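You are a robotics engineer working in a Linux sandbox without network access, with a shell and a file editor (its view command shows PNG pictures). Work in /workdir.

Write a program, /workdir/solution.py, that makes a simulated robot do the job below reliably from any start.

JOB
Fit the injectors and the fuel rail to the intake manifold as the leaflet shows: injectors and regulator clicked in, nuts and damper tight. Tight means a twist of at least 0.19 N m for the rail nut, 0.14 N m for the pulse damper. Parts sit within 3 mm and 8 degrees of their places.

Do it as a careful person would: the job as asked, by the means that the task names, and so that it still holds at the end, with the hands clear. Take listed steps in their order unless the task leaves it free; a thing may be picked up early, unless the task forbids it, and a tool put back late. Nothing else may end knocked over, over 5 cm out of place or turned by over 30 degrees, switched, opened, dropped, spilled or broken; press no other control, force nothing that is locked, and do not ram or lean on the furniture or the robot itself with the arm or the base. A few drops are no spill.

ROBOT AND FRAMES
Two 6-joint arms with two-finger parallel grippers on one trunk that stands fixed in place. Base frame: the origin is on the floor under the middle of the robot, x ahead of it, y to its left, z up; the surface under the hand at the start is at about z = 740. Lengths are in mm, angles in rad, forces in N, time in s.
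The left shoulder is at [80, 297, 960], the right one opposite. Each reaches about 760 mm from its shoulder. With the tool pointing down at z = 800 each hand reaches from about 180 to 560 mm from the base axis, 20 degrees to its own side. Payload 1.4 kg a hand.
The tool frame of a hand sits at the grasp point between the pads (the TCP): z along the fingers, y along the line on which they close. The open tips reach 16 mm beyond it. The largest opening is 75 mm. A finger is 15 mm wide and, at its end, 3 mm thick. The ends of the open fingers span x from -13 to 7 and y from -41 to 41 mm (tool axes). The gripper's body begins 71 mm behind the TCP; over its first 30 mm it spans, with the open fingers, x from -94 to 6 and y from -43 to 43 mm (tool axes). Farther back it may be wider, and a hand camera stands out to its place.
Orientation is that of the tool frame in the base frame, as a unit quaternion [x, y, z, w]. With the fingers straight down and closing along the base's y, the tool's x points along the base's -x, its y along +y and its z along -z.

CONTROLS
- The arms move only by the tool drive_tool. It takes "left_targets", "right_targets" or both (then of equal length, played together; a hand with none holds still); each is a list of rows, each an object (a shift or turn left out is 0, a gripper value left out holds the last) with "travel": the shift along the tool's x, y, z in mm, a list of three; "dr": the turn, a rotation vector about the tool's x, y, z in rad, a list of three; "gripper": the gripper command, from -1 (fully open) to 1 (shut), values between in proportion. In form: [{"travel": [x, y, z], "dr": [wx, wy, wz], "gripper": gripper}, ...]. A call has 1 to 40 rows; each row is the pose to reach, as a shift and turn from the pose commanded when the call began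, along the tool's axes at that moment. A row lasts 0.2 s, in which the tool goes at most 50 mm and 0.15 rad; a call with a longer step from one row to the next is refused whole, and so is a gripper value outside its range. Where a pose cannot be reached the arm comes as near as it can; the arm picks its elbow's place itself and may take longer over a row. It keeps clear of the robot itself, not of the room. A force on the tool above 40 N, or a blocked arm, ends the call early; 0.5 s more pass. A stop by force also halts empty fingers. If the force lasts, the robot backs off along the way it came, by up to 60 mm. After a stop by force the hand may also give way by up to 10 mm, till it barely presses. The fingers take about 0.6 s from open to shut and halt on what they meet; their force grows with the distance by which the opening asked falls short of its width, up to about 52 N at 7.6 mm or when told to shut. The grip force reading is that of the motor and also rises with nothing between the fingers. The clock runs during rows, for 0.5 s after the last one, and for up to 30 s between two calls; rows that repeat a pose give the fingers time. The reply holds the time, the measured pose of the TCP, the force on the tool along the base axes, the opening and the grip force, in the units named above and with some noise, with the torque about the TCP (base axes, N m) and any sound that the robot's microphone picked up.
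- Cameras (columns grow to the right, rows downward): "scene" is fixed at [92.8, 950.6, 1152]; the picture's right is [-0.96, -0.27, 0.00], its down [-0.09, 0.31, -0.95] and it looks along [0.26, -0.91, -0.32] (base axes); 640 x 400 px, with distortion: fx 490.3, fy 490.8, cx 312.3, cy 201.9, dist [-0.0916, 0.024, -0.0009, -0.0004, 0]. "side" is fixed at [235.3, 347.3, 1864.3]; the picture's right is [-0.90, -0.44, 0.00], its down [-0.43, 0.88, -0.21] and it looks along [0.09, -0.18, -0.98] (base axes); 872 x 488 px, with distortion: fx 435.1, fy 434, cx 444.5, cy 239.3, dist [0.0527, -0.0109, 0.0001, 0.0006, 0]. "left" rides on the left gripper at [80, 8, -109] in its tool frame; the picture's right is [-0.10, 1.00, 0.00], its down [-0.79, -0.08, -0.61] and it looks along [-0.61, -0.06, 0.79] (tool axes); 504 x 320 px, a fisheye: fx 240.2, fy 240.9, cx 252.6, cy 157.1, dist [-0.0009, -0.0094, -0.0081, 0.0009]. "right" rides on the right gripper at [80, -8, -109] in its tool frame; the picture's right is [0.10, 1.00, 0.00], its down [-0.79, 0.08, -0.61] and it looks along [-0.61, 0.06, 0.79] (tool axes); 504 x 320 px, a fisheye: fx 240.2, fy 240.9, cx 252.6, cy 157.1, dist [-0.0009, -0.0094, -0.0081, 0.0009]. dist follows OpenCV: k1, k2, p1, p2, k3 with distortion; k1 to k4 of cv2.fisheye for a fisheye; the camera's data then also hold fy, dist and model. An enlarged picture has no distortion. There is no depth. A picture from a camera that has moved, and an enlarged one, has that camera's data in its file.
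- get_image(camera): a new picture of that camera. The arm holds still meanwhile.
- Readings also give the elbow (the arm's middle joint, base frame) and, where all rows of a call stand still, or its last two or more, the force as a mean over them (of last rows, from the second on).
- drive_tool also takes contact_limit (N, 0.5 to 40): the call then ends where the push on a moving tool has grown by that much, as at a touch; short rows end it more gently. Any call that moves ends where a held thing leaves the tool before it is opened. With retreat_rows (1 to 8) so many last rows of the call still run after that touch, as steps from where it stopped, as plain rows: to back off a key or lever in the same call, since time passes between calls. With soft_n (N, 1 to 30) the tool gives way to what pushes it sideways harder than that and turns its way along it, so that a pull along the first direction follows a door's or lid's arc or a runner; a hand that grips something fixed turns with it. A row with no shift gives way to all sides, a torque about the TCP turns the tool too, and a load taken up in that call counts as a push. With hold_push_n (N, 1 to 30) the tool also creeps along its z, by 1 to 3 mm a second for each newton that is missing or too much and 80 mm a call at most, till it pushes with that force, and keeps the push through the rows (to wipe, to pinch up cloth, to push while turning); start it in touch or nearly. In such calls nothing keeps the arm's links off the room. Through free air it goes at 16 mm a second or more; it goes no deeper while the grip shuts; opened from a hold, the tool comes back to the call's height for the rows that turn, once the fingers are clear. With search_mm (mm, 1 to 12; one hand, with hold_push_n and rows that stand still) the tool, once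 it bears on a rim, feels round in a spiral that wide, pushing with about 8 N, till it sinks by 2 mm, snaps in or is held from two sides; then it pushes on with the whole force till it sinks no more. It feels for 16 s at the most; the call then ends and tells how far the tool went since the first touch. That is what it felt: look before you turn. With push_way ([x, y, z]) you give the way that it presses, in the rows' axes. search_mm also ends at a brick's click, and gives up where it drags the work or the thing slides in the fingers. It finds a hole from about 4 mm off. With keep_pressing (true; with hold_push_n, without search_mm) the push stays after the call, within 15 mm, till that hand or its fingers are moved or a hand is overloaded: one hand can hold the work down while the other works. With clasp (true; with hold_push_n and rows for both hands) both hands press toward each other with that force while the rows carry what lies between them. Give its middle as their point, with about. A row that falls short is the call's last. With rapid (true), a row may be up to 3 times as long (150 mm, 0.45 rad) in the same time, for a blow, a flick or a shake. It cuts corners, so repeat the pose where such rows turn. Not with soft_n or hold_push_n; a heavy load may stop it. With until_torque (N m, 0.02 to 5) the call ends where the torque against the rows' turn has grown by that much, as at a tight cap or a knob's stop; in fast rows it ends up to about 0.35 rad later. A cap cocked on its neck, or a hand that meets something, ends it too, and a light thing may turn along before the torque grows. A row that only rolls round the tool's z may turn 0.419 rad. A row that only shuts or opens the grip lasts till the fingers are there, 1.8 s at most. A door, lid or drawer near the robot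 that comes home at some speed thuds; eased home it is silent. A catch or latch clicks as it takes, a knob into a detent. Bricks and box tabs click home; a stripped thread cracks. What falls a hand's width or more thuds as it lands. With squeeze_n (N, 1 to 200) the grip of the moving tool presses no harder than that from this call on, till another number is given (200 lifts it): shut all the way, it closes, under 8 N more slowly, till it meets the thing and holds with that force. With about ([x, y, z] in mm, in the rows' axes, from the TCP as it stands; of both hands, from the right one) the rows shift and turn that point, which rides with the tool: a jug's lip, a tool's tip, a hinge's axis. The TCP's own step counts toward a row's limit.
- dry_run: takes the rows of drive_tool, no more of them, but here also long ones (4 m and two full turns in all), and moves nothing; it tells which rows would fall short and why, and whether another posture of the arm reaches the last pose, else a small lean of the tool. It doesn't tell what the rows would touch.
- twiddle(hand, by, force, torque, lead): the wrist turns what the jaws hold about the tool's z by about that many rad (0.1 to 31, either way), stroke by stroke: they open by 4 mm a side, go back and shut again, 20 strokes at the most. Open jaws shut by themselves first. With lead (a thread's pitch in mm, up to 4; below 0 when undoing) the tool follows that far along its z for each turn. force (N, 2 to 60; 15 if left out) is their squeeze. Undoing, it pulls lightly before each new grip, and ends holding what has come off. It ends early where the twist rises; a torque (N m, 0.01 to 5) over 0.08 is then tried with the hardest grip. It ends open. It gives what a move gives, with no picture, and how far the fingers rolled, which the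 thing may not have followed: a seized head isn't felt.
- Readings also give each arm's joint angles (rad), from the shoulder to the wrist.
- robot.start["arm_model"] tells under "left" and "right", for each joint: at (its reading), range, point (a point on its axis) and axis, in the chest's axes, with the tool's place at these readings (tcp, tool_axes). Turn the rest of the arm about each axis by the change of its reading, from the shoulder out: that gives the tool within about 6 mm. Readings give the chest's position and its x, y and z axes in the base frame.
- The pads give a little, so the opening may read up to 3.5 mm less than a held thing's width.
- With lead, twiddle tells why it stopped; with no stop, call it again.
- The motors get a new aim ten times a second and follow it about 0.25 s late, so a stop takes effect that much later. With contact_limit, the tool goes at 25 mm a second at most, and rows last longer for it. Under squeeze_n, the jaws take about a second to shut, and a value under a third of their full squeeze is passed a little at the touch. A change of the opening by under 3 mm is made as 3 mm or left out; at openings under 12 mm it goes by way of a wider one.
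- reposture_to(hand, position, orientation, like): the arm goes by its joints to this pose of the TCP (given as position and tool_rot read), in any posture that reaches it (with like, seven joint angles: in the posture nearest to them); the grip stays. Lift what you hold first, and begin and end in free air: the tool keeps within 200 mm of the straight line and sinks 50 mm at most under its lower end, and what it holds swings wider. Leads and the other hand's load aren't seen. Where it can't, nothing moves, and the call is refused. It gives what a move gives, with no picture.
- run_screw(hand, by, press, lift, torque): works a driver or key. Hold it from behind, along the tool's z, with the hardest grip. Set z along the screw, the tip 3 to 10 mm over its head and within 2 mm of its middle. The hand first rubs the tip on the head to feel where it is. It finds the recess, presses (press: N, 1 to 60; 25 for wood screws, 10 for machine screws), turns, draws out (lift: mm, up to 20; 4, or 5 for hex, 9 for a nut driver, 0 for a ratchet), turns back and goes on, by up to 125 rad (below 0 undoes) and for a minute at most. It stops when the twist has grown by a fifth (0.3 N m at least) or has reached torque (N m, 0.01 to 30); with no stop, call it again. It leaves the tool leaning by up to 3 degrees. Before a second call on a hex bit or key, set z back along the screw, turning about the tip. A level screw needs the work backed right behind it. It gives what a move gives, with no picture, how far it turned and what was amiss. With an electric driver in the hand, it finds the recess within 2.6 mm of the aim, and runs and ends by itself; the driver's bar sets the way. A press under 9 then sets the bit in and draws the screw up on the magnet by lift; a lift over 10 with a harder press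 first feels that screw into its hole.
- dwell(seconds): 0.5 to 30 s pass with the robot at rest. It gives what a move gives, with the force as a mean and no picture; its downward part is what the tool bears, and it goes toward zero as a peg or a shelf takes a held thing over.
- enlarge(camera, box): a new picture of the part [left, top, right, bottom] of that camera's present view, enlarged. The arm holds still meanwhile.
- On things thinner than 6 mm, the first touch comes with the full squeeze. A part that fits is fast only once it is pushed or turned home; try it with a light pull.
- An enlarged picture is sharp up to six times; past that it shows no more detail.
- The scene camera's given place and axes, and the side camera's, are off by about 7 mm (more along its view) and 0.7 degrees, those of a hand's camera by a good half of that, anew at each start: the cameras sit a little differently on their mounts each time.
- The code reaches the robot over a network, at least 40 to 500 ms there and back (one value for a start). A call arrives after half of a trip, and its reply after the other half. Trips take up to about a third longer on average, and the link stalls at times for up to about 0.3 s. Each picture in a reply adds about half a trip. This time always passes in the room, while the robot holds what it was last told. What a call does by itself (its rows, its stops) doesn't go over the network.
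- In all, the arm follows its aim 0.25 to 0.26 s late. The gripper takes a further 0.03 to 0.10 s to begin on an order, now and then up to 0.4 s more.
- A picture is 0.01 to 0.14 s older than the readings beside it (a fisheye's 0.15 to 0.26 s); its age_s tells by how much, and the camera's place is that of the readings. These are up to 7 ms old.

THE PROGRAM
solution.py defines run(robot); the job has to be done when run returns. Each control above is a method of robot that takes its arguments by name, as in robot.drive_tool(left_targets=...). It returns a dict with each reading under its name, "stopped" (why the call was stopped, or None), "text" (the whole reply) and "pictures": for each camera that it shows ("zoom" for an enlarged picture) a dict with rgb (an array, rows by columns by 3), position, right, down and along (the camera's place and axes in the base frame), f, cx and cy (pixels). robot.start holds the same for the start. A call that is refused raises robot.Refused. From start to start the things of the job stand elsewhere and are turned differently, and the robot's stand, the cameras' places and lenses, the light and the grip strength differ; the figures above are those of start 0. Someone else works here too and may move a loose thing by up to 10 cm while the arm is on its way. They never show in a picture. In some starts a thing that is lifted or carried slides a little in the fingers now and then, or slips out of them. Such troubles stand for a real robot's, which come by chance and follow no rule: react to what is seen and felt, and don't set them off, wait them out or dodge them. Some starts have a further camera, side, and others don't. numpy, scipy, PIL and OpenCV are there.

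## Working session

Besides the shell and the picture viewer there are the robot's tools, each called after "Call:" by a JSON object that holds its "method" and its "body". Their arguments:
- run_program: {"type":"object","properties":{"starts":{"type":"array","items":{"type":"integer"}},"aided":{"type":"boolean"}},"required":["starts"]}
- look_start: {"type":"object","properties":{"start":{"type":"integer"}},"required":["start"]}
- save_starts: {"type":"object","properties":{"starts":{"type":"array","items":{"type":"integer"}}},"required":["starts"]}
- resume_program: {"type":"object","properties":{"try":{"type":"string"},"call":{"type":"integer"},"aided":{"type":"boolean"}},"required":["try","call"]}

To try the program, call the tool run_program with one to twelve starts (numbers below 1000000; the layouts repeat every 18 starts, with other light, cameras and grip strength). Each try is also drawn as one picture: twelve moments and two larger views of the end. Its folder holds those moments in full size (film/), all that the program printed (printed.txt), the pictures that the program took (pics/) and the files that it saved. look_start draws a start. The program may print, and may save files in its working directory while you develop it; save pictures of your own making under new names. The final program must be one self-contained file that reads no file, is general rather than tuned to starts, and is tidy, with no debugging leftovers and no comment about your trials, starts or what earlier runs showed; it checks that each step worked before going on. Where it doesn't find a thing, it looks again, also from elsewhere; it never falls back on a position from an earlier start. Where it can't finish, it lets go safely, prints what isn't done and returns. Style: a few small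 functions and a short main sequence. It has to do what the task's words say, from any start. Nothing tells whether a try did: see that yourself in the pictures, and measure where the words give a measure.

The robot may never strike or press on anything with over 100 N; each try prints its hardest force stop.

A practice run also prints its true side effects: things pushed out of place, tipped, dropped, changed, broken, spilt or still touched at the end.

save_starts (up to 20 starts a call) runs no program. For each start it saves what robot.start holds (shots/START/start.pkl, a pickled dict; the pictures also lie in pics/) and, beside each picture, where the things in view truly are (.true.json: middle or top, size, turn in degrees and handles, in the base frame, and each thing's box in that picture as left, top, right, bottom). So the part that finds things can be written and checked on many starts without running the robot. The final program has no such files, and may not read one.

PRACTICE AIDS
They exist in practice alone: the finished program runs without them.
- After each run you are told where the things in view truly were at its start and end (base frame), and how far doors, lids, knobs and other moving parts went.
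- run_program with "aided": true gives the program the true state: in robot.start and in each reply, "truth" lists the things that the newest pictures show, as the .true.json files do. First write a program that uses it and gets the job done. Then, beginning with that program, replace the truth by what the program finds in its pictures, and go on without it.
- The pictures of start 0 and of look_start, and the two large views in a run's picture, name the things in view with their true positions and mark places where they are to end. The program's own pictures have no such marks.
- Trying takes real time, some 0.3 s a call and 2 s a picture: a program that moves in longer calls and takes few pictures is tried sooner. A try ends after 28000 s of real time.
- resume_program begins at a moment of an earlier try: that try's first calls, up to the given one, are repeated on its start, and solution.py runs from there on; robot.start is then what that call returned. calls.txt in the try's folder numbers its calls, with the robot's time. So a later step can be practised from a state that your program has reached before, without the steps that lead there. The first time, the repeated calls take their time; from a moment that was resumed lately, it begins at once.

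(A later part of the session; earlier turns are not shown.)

```bash
cd /workdir && cat src/e_routes.py; cat dev/trace.py | head -120
```

```text
# ---------------------------------------------------------------- keeping clear of things

def margin(points):
    """The room that the hand needs at points in its frame: the more, the farther from the fingertips."""
    return np.clip(0.06 * norm(points - PINCH, axis=-1) - 1, 0, 9)


@functools.lru_cache(maxsize=None)
def hand_skin():
    """Points on the shut hand, the room that each needs, and how each moves with the gap."""
    jaws = np.vstack([Shape(*fingers(0)[:2]).skin(6), Shape(*fingers(0)[2:6]).skin(15)])
    points = np.vstack([jaws, Shape(fingers(0)[6], *HAND_BODY).skin(22)])
    return points, margin(points), np.sign(points) * Y / 2 * (np.arange(len(points)) < len(jaws))[:, None]


def hand_points(gap):
    points, needs, travel = hand_skin()
    return points + travel * gap, needs


def arm_solids(arm, q, gap):
    """The arm as a list of shapes with their poses; its links include the room that the robot keeps round them."""
    joints = np.vstack([[0, 0, -90], chain(q + arm.error[6:12])[0]])
    links = Shape(*[Tube(-45, norm(b - a) + 45, 70, at=frame(a, b - a, Y + 0.1)) for a, b in zip(joints, joints[1:])])
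    return [(links, arm.base()), (HAND_BODY, arm.tool(q)), (fingers(round(gap)), arm.tool(q))]


def obstacles(arm, but=None, other=True):
    """What the arm must keep clear of, as shapes with their poses."""
    out = [(thing.shape, thing.at) for thing in arm.things if thing is not but and thing.arm is not arm]
    out += [(STAND, arm.base() @ inverse(arm.shoulder))] + [(shape, arm.things[0].at) for shape in ROOM]
    return out + (arm_solids(arm.other, arm.other.q, arm.other.gap) if other else [])


def clearance(points, needs, solids, limit=25.0, floor=TABLE):
    """For each set of points, the least room to spare; up to a limit."""
    room = np.minimum((points[..., 2] - floor - needs).min(-1), limit)
    needs = np.broadcast_to(needs, points.shape[1])
    middle = points.mean(1)
    reach = (norm(points - middle[:, None], axis=-1) + needs).max(1)
    for shape, at in solids:
        back = inverse(at)
        outside = norm(np.maximum(np.abs(apply(back, middle) - shape.middle) - shape.high + shape.middle, 0), axis=1)
        near = np.flatnonzero((outside < reach + limit) & (room > -3))
        if len(near):
            local = apply(back, points[near].reshape(-1, 3))
            spare = np.maximum(shape.low - local, local - shape.high).max(1) - np.tile(needs, len(near))
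            close = spare < np.repeat(room[near], len(needs))
            spare[close] = shape.distance(local[close], limit + needs.max()) - np.tile(needs, len(near))[close]
            room[near] = np.minimum(room[near], spare.reshape(len(near), -1).min(1))
    return room


def own_room(joints, tools):
    """How much room the camera and the fingertips leave to the arm's own shoulder and upper arm."""
    shares = np.linspace(0, 1, 8)[:, None]
    limb = np.concatenate(np.broadcast_arrays(joints[:, :1] * shares, -90 * Z * shares), 1)
    return norm(apply(tools, [[88, 0, -120], PINCH])[:, :, None] - limb[:, None], axis=-1).min((1, 2)) - 80


def room_for(arm, q, gap, solids, load=None):
    """The clearance of the arm, and of what it holds, at each of many joint angles."""
    if len(q) > 400:
        return np.concatenate([room_for(arm, part, gap, solids, load) for part in np.array_split(q, len(q) // 200)])
    joints, tools = chain(q + arm.error[6:12])
    own, tools = own_room(joints, tools), arm.base() @ tools @ nudged(np.eye(4), arm.error[12:] + arm.wander)
    hand, needs = hand_points(gap)
    if load:
        hand, needs = np.vstack([hand, apply(load.hold, load.kind.skin)]), np.r_[needs, np.zeros(len(load.kind.skin))]
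    links = np.concatenate([joints[:, :1] + np.linspace(0, 1, 7)[:, None] * (joints[:, 1:2] - joints[:, :1]),
                            joints[:, 2:]], 1)
    tips = apply(inverse(tools), np.vstack([apply(at, shape.tips) for shape, at in solids] + [0 * Z]))
    spare = Shape(*fingers(round(gap)), *HAND_BODY).distance(tips.reshape(-1, 3), 38).reshape(tips.shape[:2])
    return np.min([own, (spare - TIP - margin(tips)).min(1), clearance(apply(tools, hand), needs, solids),
                   clearance(apply(arm.base(), links), 42.0, solids)], 0)


def reachable(q):
    return np.clip(q, LOW + 0.08 + np.eye(6)[2] * 0.36, HIGH - 0.08)


def home(arm):
    """The pose in which an arm waits: swung outward, as far as the wall beside the manifold allows."""
    swung = turn(Z * (0.4 if arm.sign > 0 else np.interp(arm.things[0].at[1, 3], [0, 100], [-0.4, -0.05])))
    return pose(arm.shoulder[:3, 3] + swung @ [228, 0, 50], swung @ DOWN @ turn(-Y * 0.1))


def detours(arm, target):
    """Lists of joint angles to pass on the way to a pose, the shortest first."""
    def raised(tool, lift):
        return reachable(arm.angles(shifted(tool, Z * lift)))

    yield []
    for lift in (25, 60, 110, 180):
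        level = max(arm.at[2, 3], target[2, 3]) + lift
        ends = [raised(tool, level - tool[2, 3]) for tool in (arm.at, target)]
        yield from (ends[:1], ends[1:], ends, [raised(arm.at, lift), raised(target, lift)])
    yield [raised(arm.at, 60), arm.angles(home(arm)), raised(target, 60)]
    chance = np.random.default_rng(0)
    for _ in range(60):
        backs = [raised(tool @ pose(-Z * chance.uniform(0, 60)), chance.uniform(0, 120)) for tool in (arm.at, target)]
        yield [backs[0], reachable((backs[0] + backs[1]) / 2 + chance.normal(0, 0.35, 6)), backs[1]]


def route(arm, target, berth=18):
    """A dense path of joint angles to a pose that gives everything about that wide a berth, if there is one."""
    solids, best = obstacles(arm), (-8, None)
    for stops in detours(arm, target):
        stops = [arm.q, *stops, arm.angles(target)]
        path = np.vstack([arm.q] + [np.linspace(a, b, int(norm(b - a) / 0.04) + 3)[1:] for a, b in zip(stops, stops[1:])])
        room = room_for(arm, path, arm.gap, solids, arm.load)
        gone = np.r_[0, np.cumsum(norm(np.diff(chain(path)[1][:, :3, 3], axis=0), axis=1))]
        wanted = np.minimum(np.minimum(room[0] + berth * gone / 120, room[-1] + berth * (gone[-1] - gone) / 120) - 2, berth)
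        best = max(best, ((room - wanted).min(), path), key=lambda pair: pair[0])
        if best[0] >= 0:
            break
    return best[1]


def move(arm, target):
    arm.forget(arm.angles(target))
    path = route(arm, target)
    if path is None and (path := route(arm, target, 6)) is None:
        raise Trouble(f"the {arm.side} arm finds no free way")
    arm.mishaps.append(target)
    arm.follow(path)
    if norm(arm.force) > 14:
        raise Trouble(f"the {arm.side} arm has met something")
    arm.mishaps.pop()


def park(arm):
    if norm(arm.at[:3, 3] - home(arm)[:3, 3]) > 30:
        move(arm, home(arm))


def unseen(arm, points, eye, but=None):
    """Which of the points are hidden from the eye."""
    return np.any([shape.hides(apply(inverse(at), points), apply(inverse(at), eye))
                   for shape, at in obstacles(arm, but)], axis=0)


def vantages(arm, point, distance, slope, tried, but):
    """Poses from which the arm's camera sees the point well, and from another side than those tried."""
    yaw, fall, away = grid(np.arange(-2.2, 2.3, 0.2), np.arange(0.35, 1.6, 0.12), distance * np.array([1, 1.3, 1.7, 2.2])).T
    rays = np.c_[np.cos(fall) * np.cos(yaw), np.cos(fall) * np.sin(yaw), -np.sin(fall)]
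    rots = turns(Z, yaw) @ DOWN @ turns(Y, fall - 1.26)
    eyes = point - rays * away[:, None]
    tools = pose(eyes - rots @ arm.mount[:3, 3], rots)
    q = arm.angles(tools)
    cost = np.abs(fall - slope) + 2 * np.log(away / distance) + 0.2 * np.abs(q[:, 4:]).sum(1) + 0.1 * norm(q - arm.q, axis=1)
    cost += arm.shyness(tools) + sum(2 * (rays @ unit(point - eye)) ** 4 for eye in tried)
    order = np.array([i for i in np.argsort(cost) if arm.leeway(q[i]) > 0.08][:300], int)
    if len(order):
        order = order[room_for(arm, q[order], arm.gap, obstacles(arm), arm.load) > 20][:60]
    hidden = [unseen(arm, point + grid([-8, 0, 8], [-8, 0, 8], [-4, 6]), eyes[i], but).mean() for i in order]
    return tools[order[np.argsort(cost[order] + 5 * np.array(hidden))]]


def go_and_see(arm, point, distance, slope, tried=(), but=None):
    """Takes the arm's camera to where it sees the point; tells whether it could."""
    for target in vantages(arm, point, distance, slope, tried, but)[:15:3]:
        if route(arm, target) is not None:
            move(arm, target)
            return True
    return False
B=[None];VW=[None]
def st(arm,tag=''):
    b=B[0];t=arm.load
    log('   ',tag,arm.side[0],'F',arm.force,'gap',arm.gap,('load '+rel(b,t.at)) if t else apply(inverse(b.manifold.at),apply(arm.at,PINCH)).round(1))
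def tru(name):
    log('    truth',name,[(t['centre'],t['yaw'],t['tilt']) for t in (B[0].arms[0].robot.truth or []) if t['name']==name])
def _ref(r,views,thing,*a,**k): VW[0]=(r[0],views)
traced('refine',_ref)
PRE=[None]
def _look(r,arm,thing,doubt):
    log('  look',arm.side,thing.kind.name,f'{VW[0][0]:.2f}','moved',(thing.middle-PRE[0]).round(1),rel(B[0],thing.at));snap(VW[0][1][-1],'look',[thing])
traced('look',_look,lambda arm,thing,d:PRE.__setitem__(0,thing.middle))
def _hold(r,arm):
    d=difference(PRE[0],arm.load.hold)*DEG;log('  hold',arm.side,f'{r or 0:.2f}',d.round(1),'gap',arm.gap);[snap(v,f'hold{i}') for i,v in enumerate(VW[0][1])]
traced('check_hold',_hold,lambda arm:PRE.__setitem__(0,arm.load.hold))
def _m0(views,thing=None,*a,**k): PRE[0]=({v.arm:v.arm.at for v in views},thing and thing.hold,time.time());dump(views,thing)
def _m1(r,views,thing=None,*a,**k):
    log('  measure',f'{r:.2f} {time.time()-PRE[0][2]:.1f}s',*[f'{a.side[0]}{(a.at[:3,3]-t[:3,3]).round(1)}' for a,t in PRE[0][0].items()],*([f'hold{(difference(PRE[0][1],thing.hold)*DEG).round(1)}'] if thing and thing.arm else []),rel(B[0],thing.at) if thing else '')
    [snap(v,f'm{i}') for i,v in enumerate(views) if v.model!='fisheye' or r<.5]
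def dump(views,thing):
    os.makedirs('kv',exist_ok=True);save(B[0],'m','kv')
    pickle.dump((thing and B[0].things.index(thing),[dict(side=v.arm.side,rgb=cv2.imencode('.jpg',v.rgb,[cv2.IMWRITE_JPEG_QUALITY,97,cv2.IMWRITE_JPEG_SAMPLING_FACTOR,cv2.IMWRITE_JPEG_SAMPLING_FACTOR_444])[1],d={k:x for k,x in v.__dict__.items() if k not in('rgb','smooth','arm','hand')}) for v in views]),open(f'kv/{Counted.n:04d}_v.pkl','wb'))
traced('measure',_m1,_m0)
def _gr(arm,thing,g,w):
    g=inverse(thing.kind.spine)@g;log('grip',arm.side,thing.kind.name,f'h{apply(g,PINCH)[2]:.0f} t{np.arccos(-g[2,2]):.2f}',rel(B[0],thing.at))
traced('grip',lambda r,arm,*a:st(arm,'gripped'),_gr)
def still(arm,n=3,**o):
    r=arm.robot.drive_tool(**{arm.side+'_targets':[{}]*n},**o);arm.note(r);return r
def way(arm): return (-arm.at[2,:3]).tolist()
_run=run
def run(robot):
    if 'BLOBS' in globals(): globals()['BLOB']=base64.b64decode(BLOBS[min(BLOBS,key=lambda t:abs(t-robot.start['time_s']))])
    robot=Counted(robot);bench=B[0]=restore(robot,BLOB) if 'BLOB' in globals() else Bench(robot)
    try: body(bench)
    except Exception: log(traceback.format_exc());print(traceback.format_exc()[-300:])
    save(bench,'end')
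def see(arm,t,size=70):
    measure([v for a in (arm,arm.other) for v in pictures(a,apply(t.at,STUDS+Z*20) if t.kind is RAIL else [t.middle],size)],t)
TN={SEAL:'injector seal',INJECTOR:'fuel injector',SPACER:'rail spacer',RAIL:'fuel rail',NUT:'rail nut',REGULATOR:'pressure regulator',DAMPER:'pulse damper'}
def near(t):
    c=[x for x in (B[0].arms[0].robot.truth or []) if x['name']==TN[t.kind]]
    if not c: return ''
    x=min(c,key=lambda x:norm(x['centre']-t.middle));return f"true {x['centre']} {x['yaw']} {x['tilt']}"
_follow=Arm.follow
def follow_(arm,*a,**k):
    try: _follow(arm,*a,**k)
    finally:
        if norm(arm.force)>13: st(arm,'FORCE')
Arm.follow=follow_
_push=Arm.push
def push_(arm,f,*a,**k):
    r=_push(arm,f,*a,**k)
    if f!=1: st(arm,f'push{f} {k or ""}')
    return r
Arm.push=push_
_press=Arm.press
def press_(arm,p,f):
    r=_press(arm,p,f);st(arm,f'press{f}');return r
Arm.press=press_
traced('swing',lambda r,arm,t,g,by,*a,**k:by>0 and log('    swing',f'{by:.2f}',bool(r),apply(inverse(B[0].manifold.at),apply(arm.at,PINCH)).round(1),'Mz',arm.moment[2],'gap',arm.gap,f'z {t.at[2,3]-740:.1f}',near(t)))
traced('tighten',lambda r,arm,t,tq,room:log('    tighten',r,f'{tq:.2f} {room:.2f}',arm.moment[2],arm.gap,near(t)))
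traced('best_strokes',lambda r,arm,*a:log('  strokes',arm.side,f'{r[0]:.2f}',len(r)>1 and (f't{np.arccos(-r[1][2,2]):.2f}',np.round(r[2:],2))))
traced('is_seated',lambda r,e,t:log('  seated',r,near(t)))
traced('fit_part',lambda r,b,s:(save(b,s.kind.name),log('FITTED',s.kind.name,f'{b.arms[0].robot.t:.0f}s',usage())))
def _insp(r,bench,kind,place):
    log('inspect',kind.name,place.round(),f'{r[0]:.2f}',r[1] is not None and rel(bench,r[1]))
    if r[1] is not None: snap(LAST[0],f'insp_{kind.name}_{r[0]:.2f}',[Thing(kind,r[1])])
LAST=[None]
traced('close_view',lambda r,*a:r and LAST.__setitem__(0,r))
traced('inspect',_insp)
traced('find_large',lambda r,v,k:log('large',k.name,f'{r[0]:.2f}',r[1] is not None and rel(B[0],r[1])))
traced('find_leaflet',lambda r,v,k:log('large leaflet',f'{r[0]:.2f}',r[1] is not None and rel(B[0],r[1])))
def _sv(r,b):
    log('SURVEY',{k.name:len(b.all(k)) for k in [*PARTS,*LARGE] if len(b.all(k))!=PARTS.get(k,1)},b.manifold.at[:3,3],usage());save(b,'survey')
traced('survey',_sv)
def _rc(b,t): log('TROUBLE',t,''.join(f' <{f.name}' for f in traceback.extract_tb(t.__traceback__)[::-1] if f.name!='g'));save(b,'trouble')
traced('recover',lambda r,*a:log('recovered',r),_rc)
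traced('look_for',lambda *a:0,lambda b,k,n=None:log('LOOK_FOR',k.name,n))
traced('put_away',lambda *a:0,lambda b,a:log('PUT_AWAY',a.side))
traced('set_down',lambda *a:0,lambda a,p:log('SET_DOWN',a.side,rel(B[0],p)))
traced('press_flat',lambda *a:0,lambda a,p,o:log('PRESS_FLAT',a.side))
traced('twist_of',lambda r,*a:abs(r)>.05 and log('  TWIST',r))
traced('start_thread',lambda r,a:log('  thread',r,near(a.load)))
traced('line_up',lambda r,arm,*a:save(B[0],'lined'))
traced('best_shove',lambda r,a,t:log('SHOVE',t.middle,r[0],r[2],a.load and 'with load'))
_shove=shove
def shove(a,t):
    try: _shove(a,t)
    finally: st(a,'shoved')
traced('ease_on',lambda r,arm,*a:log('  ease_on',r,near(arm.load)))
```

```bash
cd /workdir && cat src/a_geometry.py src/b_models.py
```

```text
"""Fits seals, injectors, spacers, fuel rail, nuts, regulator and damper to the intake manifold.

Lengths are in mm, angles in rad, and poses are 4 x 4 matrices in the base frame.
"""
import contextlib
import functools
import itertools
import re

import cv2
import numpy as np
from scipy import ndimage
from scipy.spatial import ConvexHull
from scipy.spatial.transform import Rotation

# ---------------------------------------------------------------- geometry

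X, Y, Z = np.eye(3)
TIP = 4.0
norm = np.linalg.norm


def unit(v):
    v = np.asarray(v, float)
    return v / np.maximum(norm(v, axis=-1, keepdims=True), 1e-9)


def turn(vector):
    return cv2.Rodrigues(np.asarray(vector, float))[0]


def turns(axis, angles):
    """Turns about one axis, by each of the angles."""
    cross, a = np.cross(np.eye(3), axis), np.asarray(angles)[..., None, None]
    return np.eye(3) + np.sin(a) * cross + (1 - np.cos(a)) * (cross @ cross)


def turn_vector(rot):
    return Rotation.from_matrix(rot[..., :3, :3]).as_rotvec()


def pose(place=(0, 0, 0), rot=np.eye(3)):
    out = np.zeros(np.broadcast_shapes(np.shape(place)[:-1], np.shape(rot)[:-2]) + (4, 4))
    out[..., :3, :3], out[..., :3, 3], out[..., 3, 3] = rot, place, 1
    return out


def upright(place, yaw=0.0):
    return pose(place, turn(Z * yaw))


def inverse(t):
    return np.linalg.inv(t)


def apply(t, points):
    """The points, carried by a pose or by each of many."""
    shift = t[:3, 3] if t.ndim == 2 else t[..., None, :3, 3]
    return np.asarray(points, float) @ np.swapaxes(t[..., :3, :3], -1, -2) + shift


def shifted(t, shift):
    return pose(t[..., :3, 3] + shift, t[..., :3, :3])


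def turned(t, vector, point):
    """The pose t, turned about a point of the frame that it is given in."""
    rot = turn(vector)
    return pose(point + rot @ (t[:3, 3] - point), rot @ t[:3, :3])


def nudged(t, step):
    """The pose t, shifted and turned along its own axes."""
    return t @ pose(step[:3], turn(step[3:]))


def difference(a, b):
    """The shift and turn along a's axes that lead to b."""
    d = inverse(a) @ b
    return np.concatenate([d[..., :3, 3], turn_vector(d)], -1)


def frame(place, z_axis, x_hint):
    z_axis = unit(z_axis)
    x_axis = unit(x_hint - z_axis * (z_axis @ x_hint))
    return pose(place, np.c_[x_axis, np.cross(z_axis, x_axis), z_axis])


def angle(a, b):
    return float(np.arccos(np.clip(unit(a) @ unit(b), -1, 1)))


def wrap(a, period=2 * np.pi):
    return (a + period / 2) % period - period / 2


def yaw_of(t):
    return float(np.arctan2(t[1, 0], t[0, 0]))


def spaced(length, step):
    count = max(1, int(length / step))
    return (np.arange(count) + 0.5) / count


def grid(*axes):
    return np.stack(np.meshgrid(*axes, indexing="ij"), -1).reshape(-1, len(axes))


class Tube:
    """A cylinder or cone along the z of its own frame, with an optional bore."""

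    def __init__(self, z0, z1, r0, r1=None, bore=0.0, at=np.eye(4), colour=None, edges="01s"):
        self.z0, self.z1, self.r0, self.r1 = z0, z1, r0, r0 if r1 is None else r1
        self.bore, self.at, self.back, self.colour, self.edges = bore, at, inverse(at), colour, edges
        r = max(self.r0, self.r1)
        self.corners = apply(at, grid([-r, r], [-r, r], [z0, z1]))
        self.middle, self.reach = self.corners.mean(0), np.hypot((z1 - z0) / 2, r)

    def distance(self, points):
        p = apply(self.back, points)
        r, z = np.hypot(p[..., 0], p[..., 1]), p[..., 2]
        side = r - self.r0 - (self.r1 - self.r0) * np.clip((z - self.z0) / (self.z1 - self.z0), 0, 1)
        if self.bore:
            side = np.maximum(side, self.bore - r)
        end = np.maximum(self.z0 - z, z - self.z1)
        return np.minimum(np.maximum(side, end), 0) + np.hypot(np.maximum(side, 0), np.maximum(end, 0))

    def outline(self, eye, step):
        """Points and tangents of the rims (edges 0 and 1) and of the sides as the eye sees them (s)."""
        points, tangents = [np.zeros((0, 3))], [np.zeros((0, 3))]
        for key, z, outer in (("0", self.z0, self.r0), ("1", self.z1, self.r1)):
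            for r in (outer, self.bore):
                if r and key in self.edges:
                    a = 2 * np.pi * spaced(max(2 * np.pi * round(r), 12 * step), step)
                    points.append(np.c_[r * np.cos(a), r * np.sin(a), np.full(len(a), z)])
                    tangents.append(np.c_[-np.sin(a), np.cos(a), 0 * a])
        e = apply(self.back, eye)
        level = self.r0 + (self.r1 - self.r0) * (e[2] - self.z0) / (self.z1 - self.z0)
        if "s" in self.edges and abs(level) < np.hypot(e[0], e[1]):
            for sign in (-1, 1):
                a = np.arctan2(e[1], e[0]) + sign * np.arccos(level / np.hypot(e[0], e[1]))
                out = np.array([np.cos(a), np.sin(a), 0])
                p, q = out * self.r0 + Z * self.z0, out * self.r1 + Z * self.z1
                s = spaced(round(self.z1 - self.z0), step)[:, None]
                points.append(p + s * (q - p))
                tangents.append(unit(q - p) + 0 * s)
        return apply(self.at, np.vstack(points)), np.vstack(tangents) @ self.at[:3, :3].T


class Box:
    """A box between two corners in its own frame."""

    def __init__(self, low, high, at=np.eye(4), colour=None, edges="xyz"):
        self.half = (np.array(high, float) - low) / 2
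        self.at = at @ pose(low + self.half)
        self.back, self.colour, self.edges = inverse(self.at), colour, edges
        self.corners = apply(self.at, grid(*np.c_[-self.half, self.half]))
        self.middle, self.reach = self.at[:3, 3], norm(self.half)

    def distance(self, points):
        d = np.abs(apply(self.back, points)) - self.half
        return np.minimum(d.max(-1), 0) + norm(np.maximum(d, 0), axis=-1)

    def outline(self, eye, step):
        """Points and tangents of the edges along the named axes."""
        points, tangents = [np.zeros((0, 3))], [np.zeros((0, 3))]
        for k in ["xyz".index(key) for key in self.edges]:
            s = 2 * spaced(round(2 * self.half[k]), step) - 1
            for a, b in itertools.product((-1, 1), repeat=2):
                points.append(np.roll(np.c_[s, a + 0 * s, b + 0 * s], k, axis=1) * self.half)
                tangents.append(np.tile(np.eye(3)[k], (len(s), 1)))
        return apply(self.at, np.vstack(points)), np.vstack(tangents) @ self.at[:3, :3].T


class Hull:
    """The convex solid round some corners; its edges are the given pairs of them."""

    def __init__(self, corners, edges=(), colour=None):
        self.corners, self.edges, self.colour = np.array(corners, float), list(edges), colour
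        self.planes = np.unique(ConvexHull(self.corners).equations.round(6), axis=0)
        self.middle = (self.corners.min(0) + self.corners.max(0)) / 2
        self.reach = norm(self.corners - self.middle, axis=1).max()

    def distance(self, points):
        return (points @ self.planes[:, :3].T + self.planes[:, 3]).max(-1)

    def outline(self, eye, step):
        points, tangents = [np.zeros((0, 3))], [np.zeros((0, 3))]
        for p, q in (self.corners[list(pair)] for pair in self.edges):
            s = spaced(round(norm(q - p)), step)[:, None]
            points.append(p + s * (q - p))
            tangents.append(unit(q - p) + 0 * s)
        return np.vstack(points), np.vstack(tangents)


def hexagon(z0, z1, flats, colour=None):
    """A hexagonal prism with two of its corners on the x axis."""
    corners = [turn(Z * k * np.pi / 3) @ [flats / 3 ** 0.5, 0, z] for z in (z0, z1) for k in range(6)]
    return Hull(corners, [e for k in range(6) for e in ((k, k + 6), (k + 6, (k + 1) % 6 + 6))], colour)


class Shape(list):
    """The solids that a thing is made of. Its tips are the middles of balls in the ends of its thin rods."""

    def __init__(self, *solids):
        super().__init__(solids)
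        self.boxes = np.array([[solid.corners.min(0), solid.corners.max(0)] for solid in solids])
        self.low, self.high = self.boxes[:, 0].min(0), self.boxes[:, 1].max(0)
        self.middle, self.reach = (self.low + self.high) / 2, norm(self.high - self.low) / 2
        self.tips = np.reshape([apply(solid.at, Z * (solid.z1 - TIP)) for solid in solids
                                if isinstance(solid, Tube) and 2 < solid.r1 < 6], (-1, 3))

    def distance(self, points, limit=1e3):
        """How far the points lie outside, up to a limit."""
        out = np.full(len(points), float(limit))
        for solid, (low, high) in zip(self, self.boxes):
            near = np.flatnonzero(((points > low - limit) & (points < high + limit)).all(1))
            if len(near):
                out[near] = np.minimum(out[near], solid.distance(points[near]))
        return out

    def skin(self, step):
        """Points on the surface, about a step apart."""
        points = grid(*[np.linspace(a - 1, b + 1, int((b - a) / step) + 2) for a, b in zip(self.low, self.high)])
        points = points[np.abs(self.distance(points)) < 0.6 * step]
        for _ in range(4):
            away = np.transpose([self.distance(points + e) - self.distance(points - e) for e in np.eye(3) * 0.05])
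            points = points - unit(away) * self.distance(points)[:, None]
        return points

    def hides(self, points, eye):
        """Which of the points the shape hides from the eye; both are given in its frame."""
        out = np.zeros(len(points), bool)
        rays, length = unit(eye - points), norm(eye - points, axis=1)
        for solid in [self] + self:
            along = ((solid.middle - points) * rays).sum(1)
            miss = norm(points + along[:, None] * rays - solid.middle, axis=1)
            live = np.flatnonzero(~out & (miss < solid.reach) & (along > -solid.reach) & (along < length + solid.reach))
            if solid is self:
                if not len(live):
                    break
                continue
            gone = np.maximum(along[live] - solid.reach, 0.8)
            while len(live):
                d = solid.distance(points[live] + gone[:, None] * rays[live])
                out[live[d < -0.15]] = True
                gone = gone + np.maximum(d, 0.7 + 0.03 * np.minimum(gone, 50))
                keep = (d >= -0.15) & (gone < np.minimum(along[live] + solid.reach, length[live]))
                live, gone = live[keep], gone[keep]
        return out


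# ---------------------------------------------------------------- the things, as solids

TABLE = 740.0
TO_X, TO_Y, DOWN = pose(rot=turn(Y * np.pi / 2)), pose(rot=turn(-X * np.pi / 2)), turn(Y * np.pi)
PORTS = np.array([[0, y, 0] for y in (132.0, 44.0, -44.0, -132.0)])
STUDS = np.array([[26, y, 0] for y in (88.0, -88.0)])
SOCKET, NIPPLE = np.array([0, -160.0, 0]), np.array([0, 160.0, 0])
PORT_FLOOR, PORT_TOP, BOSS_TOP, RAIL_SEAT, STUD_TOP, BOARD_TOP = 42.5, 47.0, 97.0, 102.7, 148.0, 26.0
PINCH = np.array([1.0, 0, 10.0])


@functools.lru_cache(maxsize=None)
def fingers(gap):
    tip = [[7, 0, 15.5], [7, 2.75, 15.5], [9.6, 6.7, -16], [7, 0, -16], [-5, 0, 15.5], [-5, 2.75, 15.5],
           [-23.4, 0.2, -8], [-15, 5.7, -16]]
    blade = [[7, 0, -16], [9.6, 6.7, -16], [12.6, 19.7, -52], [7, 2.2, -52], [-23.4, 0.2, -8], [-41.6, 1.6, -28],
             [-50, 8, -52], [-50, 12, -52]]
    root = [[-41, 2, -29], [-41, 7, -30], [-93, 3, -51], [-93, 16, -52], [-93, 3, -63], [-93, 22, -63], [7, 3, -63],
            [10, 23, -63], [7, 3, -52], [10, 20, -52]]
    pieces = (tip, [(0, 1), (1, 2), (0, 4), (4, 6)]), (blade, [(1, 2), (4, 5)]), (root, [])
    return Shape(*[Hull((corners + Y * (gap / 2 + 0.2)) * [1, side, 1], edges)
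                   for corners, edges in pieces for side in (1, -1)], Box([-95, -44, -88], [12, 44, -63], edges=""))


HAND_BODY = Shape(Tube(-195, -88, 29, at=pose([-43, 0, 0])), Box([-126, -29, -205], [-70, 29, -150]),
                  Box([-20, -9, -124], [80, 9, -116]), Box([75, -19, -133], [101, 19, -107]))
STAND = Shape(Box([-70, -432, 700], [170, 432, 865]), Tube(865, 1900, 45))
# From the manifold: the walls and the next workplace, and the corners of parts of the table between them.
ROOM = [Shape(Box(low, high)) for low, high in (
    ([-700, -700, -100], [700, -590, 900]), ([550, -700, -100], [700, 1200, 900]),
    ([-110, 525, 0], [120, 700, 65]), ([-200, 700, 0], [400, 1200, 350]))]
WORKPLACE, INNER_TABLE = ([-197, -560], [440, 530]), ([-185, -540], [250, 510])


class Kind:
    """What is known of a kind of thing.

    It is gripped across its spine's z at one of the stations (height, width), from one of so many sides.
    Twins are the turns that leave it as it is; rests are the poses in which it lies on a level.
    """

    def __init__(self, name, *solids, stations=(), sides=1, spine=np.eye(4), twins=(np.eye(4),), rests=(np.eye(4),),
                 squeeze=200):
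        self.name, self.shape, self.squeeze = name, Shape(*solids), squeeze
        self.stations, self.sides, self.spine = stations, sides, spine
        self.twins, self.rests = np.array(twins), rests
        self.colour = next((solid.colour for solid in solids if solid.colour), None)
        self.unpainted = [Shape(solid) for solid in solids if not solid.colour]

    def paint(self):
        """Some points within the parts that have the kind's colour."""
        painted = Shape(*[solid for solid in self.shape if solid.colour])
        points = np.random.default_rng(0).uniform(painted.low, painted.high, (4000, 3))
        return points[painted.distance(points) < 0][:50]

    def skin(self):
        return self.shape.skin(np.clip(self.shape.reach / 7, 4, 12))


def spun(count):
    return pose(rot=turns(Z, np.arange(count) * 2 * np.pi / count))


def either_way_up(height):
    return np.concatenate([spun(24), spun(24) @ pose(Z * height, DOWN)])


def lying(height, slope=0.0, roll=0.0):
    """The pose of a thing whose z points along x and rises by the slope."""
    return pose(Z * height, turn(Y * (np.pi / 2 - slope)) @ turn(Z * roll))


MANIFOLD = Kind(
    "manifold",
    Box([-40, -196, 0], [148, 196, 5], edges="xy"), Box([-39.5, -60.4, 5], [-23.7, 60.4, 5.3], edges="xy"),
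    Box([-21, -169, 5], [21, 169, 37], edges=""), Tube(-182, 150, 30, at=pose([112, 0, 37.6]) @ TO_Y, edges=""),
    *[Tube(37, PORT_TOP, 16.5, bore=11.5, at=pose(p), edges="1") for p in PORTS],
    *[Tube(0, 95, 15, at=frame(p + Z * 21, [100, -0.12 * p[1], 15], Z), edges="") for p in PORTS],
    *[Tube(45, BOSS_TOP, 12.5, 10.5, at=pose(p), edges="1s") for p in STUDS],
    *[Tube(BOSS_TOP, STUD_TOP - 1, 3.9, at=pose(p), edges="s") for p in STUDS],
    *[Tube(STUD_TOP - 1, STUD_TOP, 3.9, 2.9, at=pose(p), edges="1") for p in STUDS],
    *[Tube(5, 9.5, 5.5, at=pose([x, y, 0]), edges="1") for x in (-29, 137) for y in (-185, 185)])
SEAL_BOARD = Kind(
    "seal board", Box([-105, -65, 0], [105, 65, BOARD_TOP], colour="wood"),
    *[Tube(20, BOARD_TOP, 5.5, at=pose([x, y, 0]), edges="1") for x in (-10, 62) for y in (-32, 32)])
FITTINGS_BOARD = Kind(
    "fittings board", Box([-105, -75, 0], [105, 75, BOARD_TOP], colour="wood"),
    Tube(20, BOARD_TOP, 5.5, at=pose([70, 43, 0]), edges="1"))
RAIL_REST = Kind("rail rest", Box([-24, -110, 0], [24, 110, 8], colour="wood"),
                 *[Box([-20, y - 18, 8], [20, y + 18, 28], colour="wood") for y in (-88, 88)], twins=spun(2))
LEAFLET = Kind("leaflet", Box([0, -215, 0], [2, 215, 305], at=pose(rot=turn(Y * 0.45)), colour="white", edges="yz"))
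DRIVER = Kind("nut driver", Tube(0, 30, 8, edges=""), Tube(30, 106, 14, colour="yellow", edges="1s"), twins=spun(24))
SEAL = Kind(
    "seal", Tube(0.8, 12.2, 11, bore=5.1, colour="orange"), Tube(0, 13, 10.2, bore=5.9, colour="orange", edges="01"),
    stations=[(13, 22), (10, 22)], twins=either_way_up(13), rests=[np.eye(4), lying(11)], squeeze=6)
SPACER = Kind(
    "spacer", Tube(0, 34, 9.3, bore=5.1, colour="black"),
    stations=[(27, 18.6), (19, 18.6)], twins=either_way_up(34), rests=[np.eye(4), lying(9.3)])
NUT = Kind(
    "nut", Tube(0, 1.2, 8.5, colour="gold", edges="1"), hexagon(1.2, 10, 13, "gold"), Tube(9, 10, 4.15, edges="1"),
    stations=[(10.5, 13)], twins=spun(6), rests=[np.eye(4), lying(8.3, -0.22, np.pi / 6)])
DAMPER = Kind(
    "damper", Tube(0, 10, 10.5, edges=""), Tube(10, 11.7, 14.3, 15.7, edges=""), Tube(11.7, 23.3, 15.7),
    Tube(23.3, 25, 15.7, 14.3, edges=""), Tube(25, 28.3, 7.7, colour="dark", edges="0s"),
    Tube(28.3, 30, 7.7, 6.5, edges="1s"),
    stations=[(20, 31.4)], twins=spun(24), rests=[np.eye(4), lying(15.7)])
INJECTOR = Kind(
    "injector", Tube(0, 1.2, 3.3, 4.4, edges="0"), Tube(1.2, 19.7, 4.4, edges="s"), Tube(19.7, 34.2, 8.1, edges="0s"),
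    Tube(34.2, 62.8, 10, colour="green"), Tube(62.8, 72.3, 5.2, edges="s"), Tube(72.3, 75.8, 5.5),
    Tube(75.8, 80, 5.2, 3.5, edges="1s"),
    Box([-5.6, -7.6, 0], [5.6, 7.6, 26.5], at=pose(Z * 43.3, turn(-Y * 1.14)), colour="green"),
    stations=[(27, 16.2), (40, 20), (56, 20), (74, 11)], sides=16,
    rests=[lying(10, 0, side * 1.47) for side in (1, -1)])
REGULATOR = Kind(
    "regulator", Tube(0, 1, 3.9, 4.9, edges="0"), Tube(1, 10.2, 4.9, colour="gold", edges="s"),
    Tube(10.2, 12.75, 12.8, 15.2, edges="01s"), Tube(12.75, 21.1, 15.2, colour="gold", edges="s"),
    Tube(21.1, 25, 17.5, colour="gold"), Tube(25, 40.5, 14.2, colour="gold", edges="1s"),
    Tube(40.5, 43, 14.2, 11.4, edges="1s"), Tube(10, 32.5, 2.4, at=pose(Z * 36.4) @ TO_X, colour="gold", edges="1s"),
    stations=[(23, 35), (35, 28.4)], sides=16,
    rests=[lying(23, -0.23, roll) for roll in np.linspace(1.2, 2 * np.pi - 1.2, 9)] + [pose(Z * 43, DOWN)])
# The rail's square bar looks the same after any of eight turns, so only its other parts tell how the rail lies.
BAR = [Tube(-180, 180, 1.2, at=pose(p) @ TO_Y, colour="red", edges="s") for p in grid([-8.5, 8.5], [0], [15.8, 32.6])]
BAR_TURNS = [pose(Z * 24.2, roll) @ end @ pose(-Z * 24.2) for roll in turns(Y, np.arange(4) * np.pi / 2) for end in spun(2)]
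RAIL = Kind(
    "rail", Box([-9.7, -180, 15.8], [9.7, 180, 32.6], colour="red", edges="z"),
    Box([-8.5, -180, 14.6], [8.5, 180, 33.8], colour="red", edges="x"), *BAR,
    *[Box(p + [-16.3, -13, 28.5], p + [13.2, 13, 33.8], colour="red") for p in STUDS],
    *[Tube(28.5, 33.8, 4.7, at=pose(p), edges="1") for p in STUDS],
    *[Tube(0, 14.6, 9.6, at=pose(p), colour="red", edges="0s") for p in PORTS],
    Tube(33.8, 45, 9.8, bore=5.5, at=pose(SOCKET), edges="1s"),
    Tube(33.8, 37.1, 9, at=pose(NIPPLE), edges="1s"), Tube(37.1, 47, 4.7, at=pose(NIPPLE), edges=""),
    stations=[(y, 20) for y in (0, -18, 18)], sides=4, spine=pose(Z * 24) @ TO_Y,
    rests=[pose(Z * z, turn(Y * roll)) for z, roll in ((14, 0), (0, 0), (10, -1.57), (7, 0.77), (45.5, 2.78))])


class Thing:
    """A thing in the room. While an arm holds it, hold is its pose in that tool's frame.

    Sunk is how far it must rise to be out of its seat, caught tells that it is on its thread,
    and doubts is how often it has been suspected of being out of its click.
    """

    def __init__(self, kind, at):
        self.kind, self.shape, self.rest = kind, kind.shape, at
        self.arm, self.hold, self.seat = None, None, None
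        self.sunk, self.caught, self.fitted, self.doubts = 0.0, False, False, 0

    @property
    def at(self):
        return self.arm.at @ self.hold if self.arm else self.rest

    @property
    def middle(self):
        return apply(self.at, self.shape.middle)

    def put(self, at):
        """Takes note that the thing is seen at a pose."""
        if self.arm:
            self.arm.at = at @ inverse(self.hold)
        else:
            self.rest = at
```

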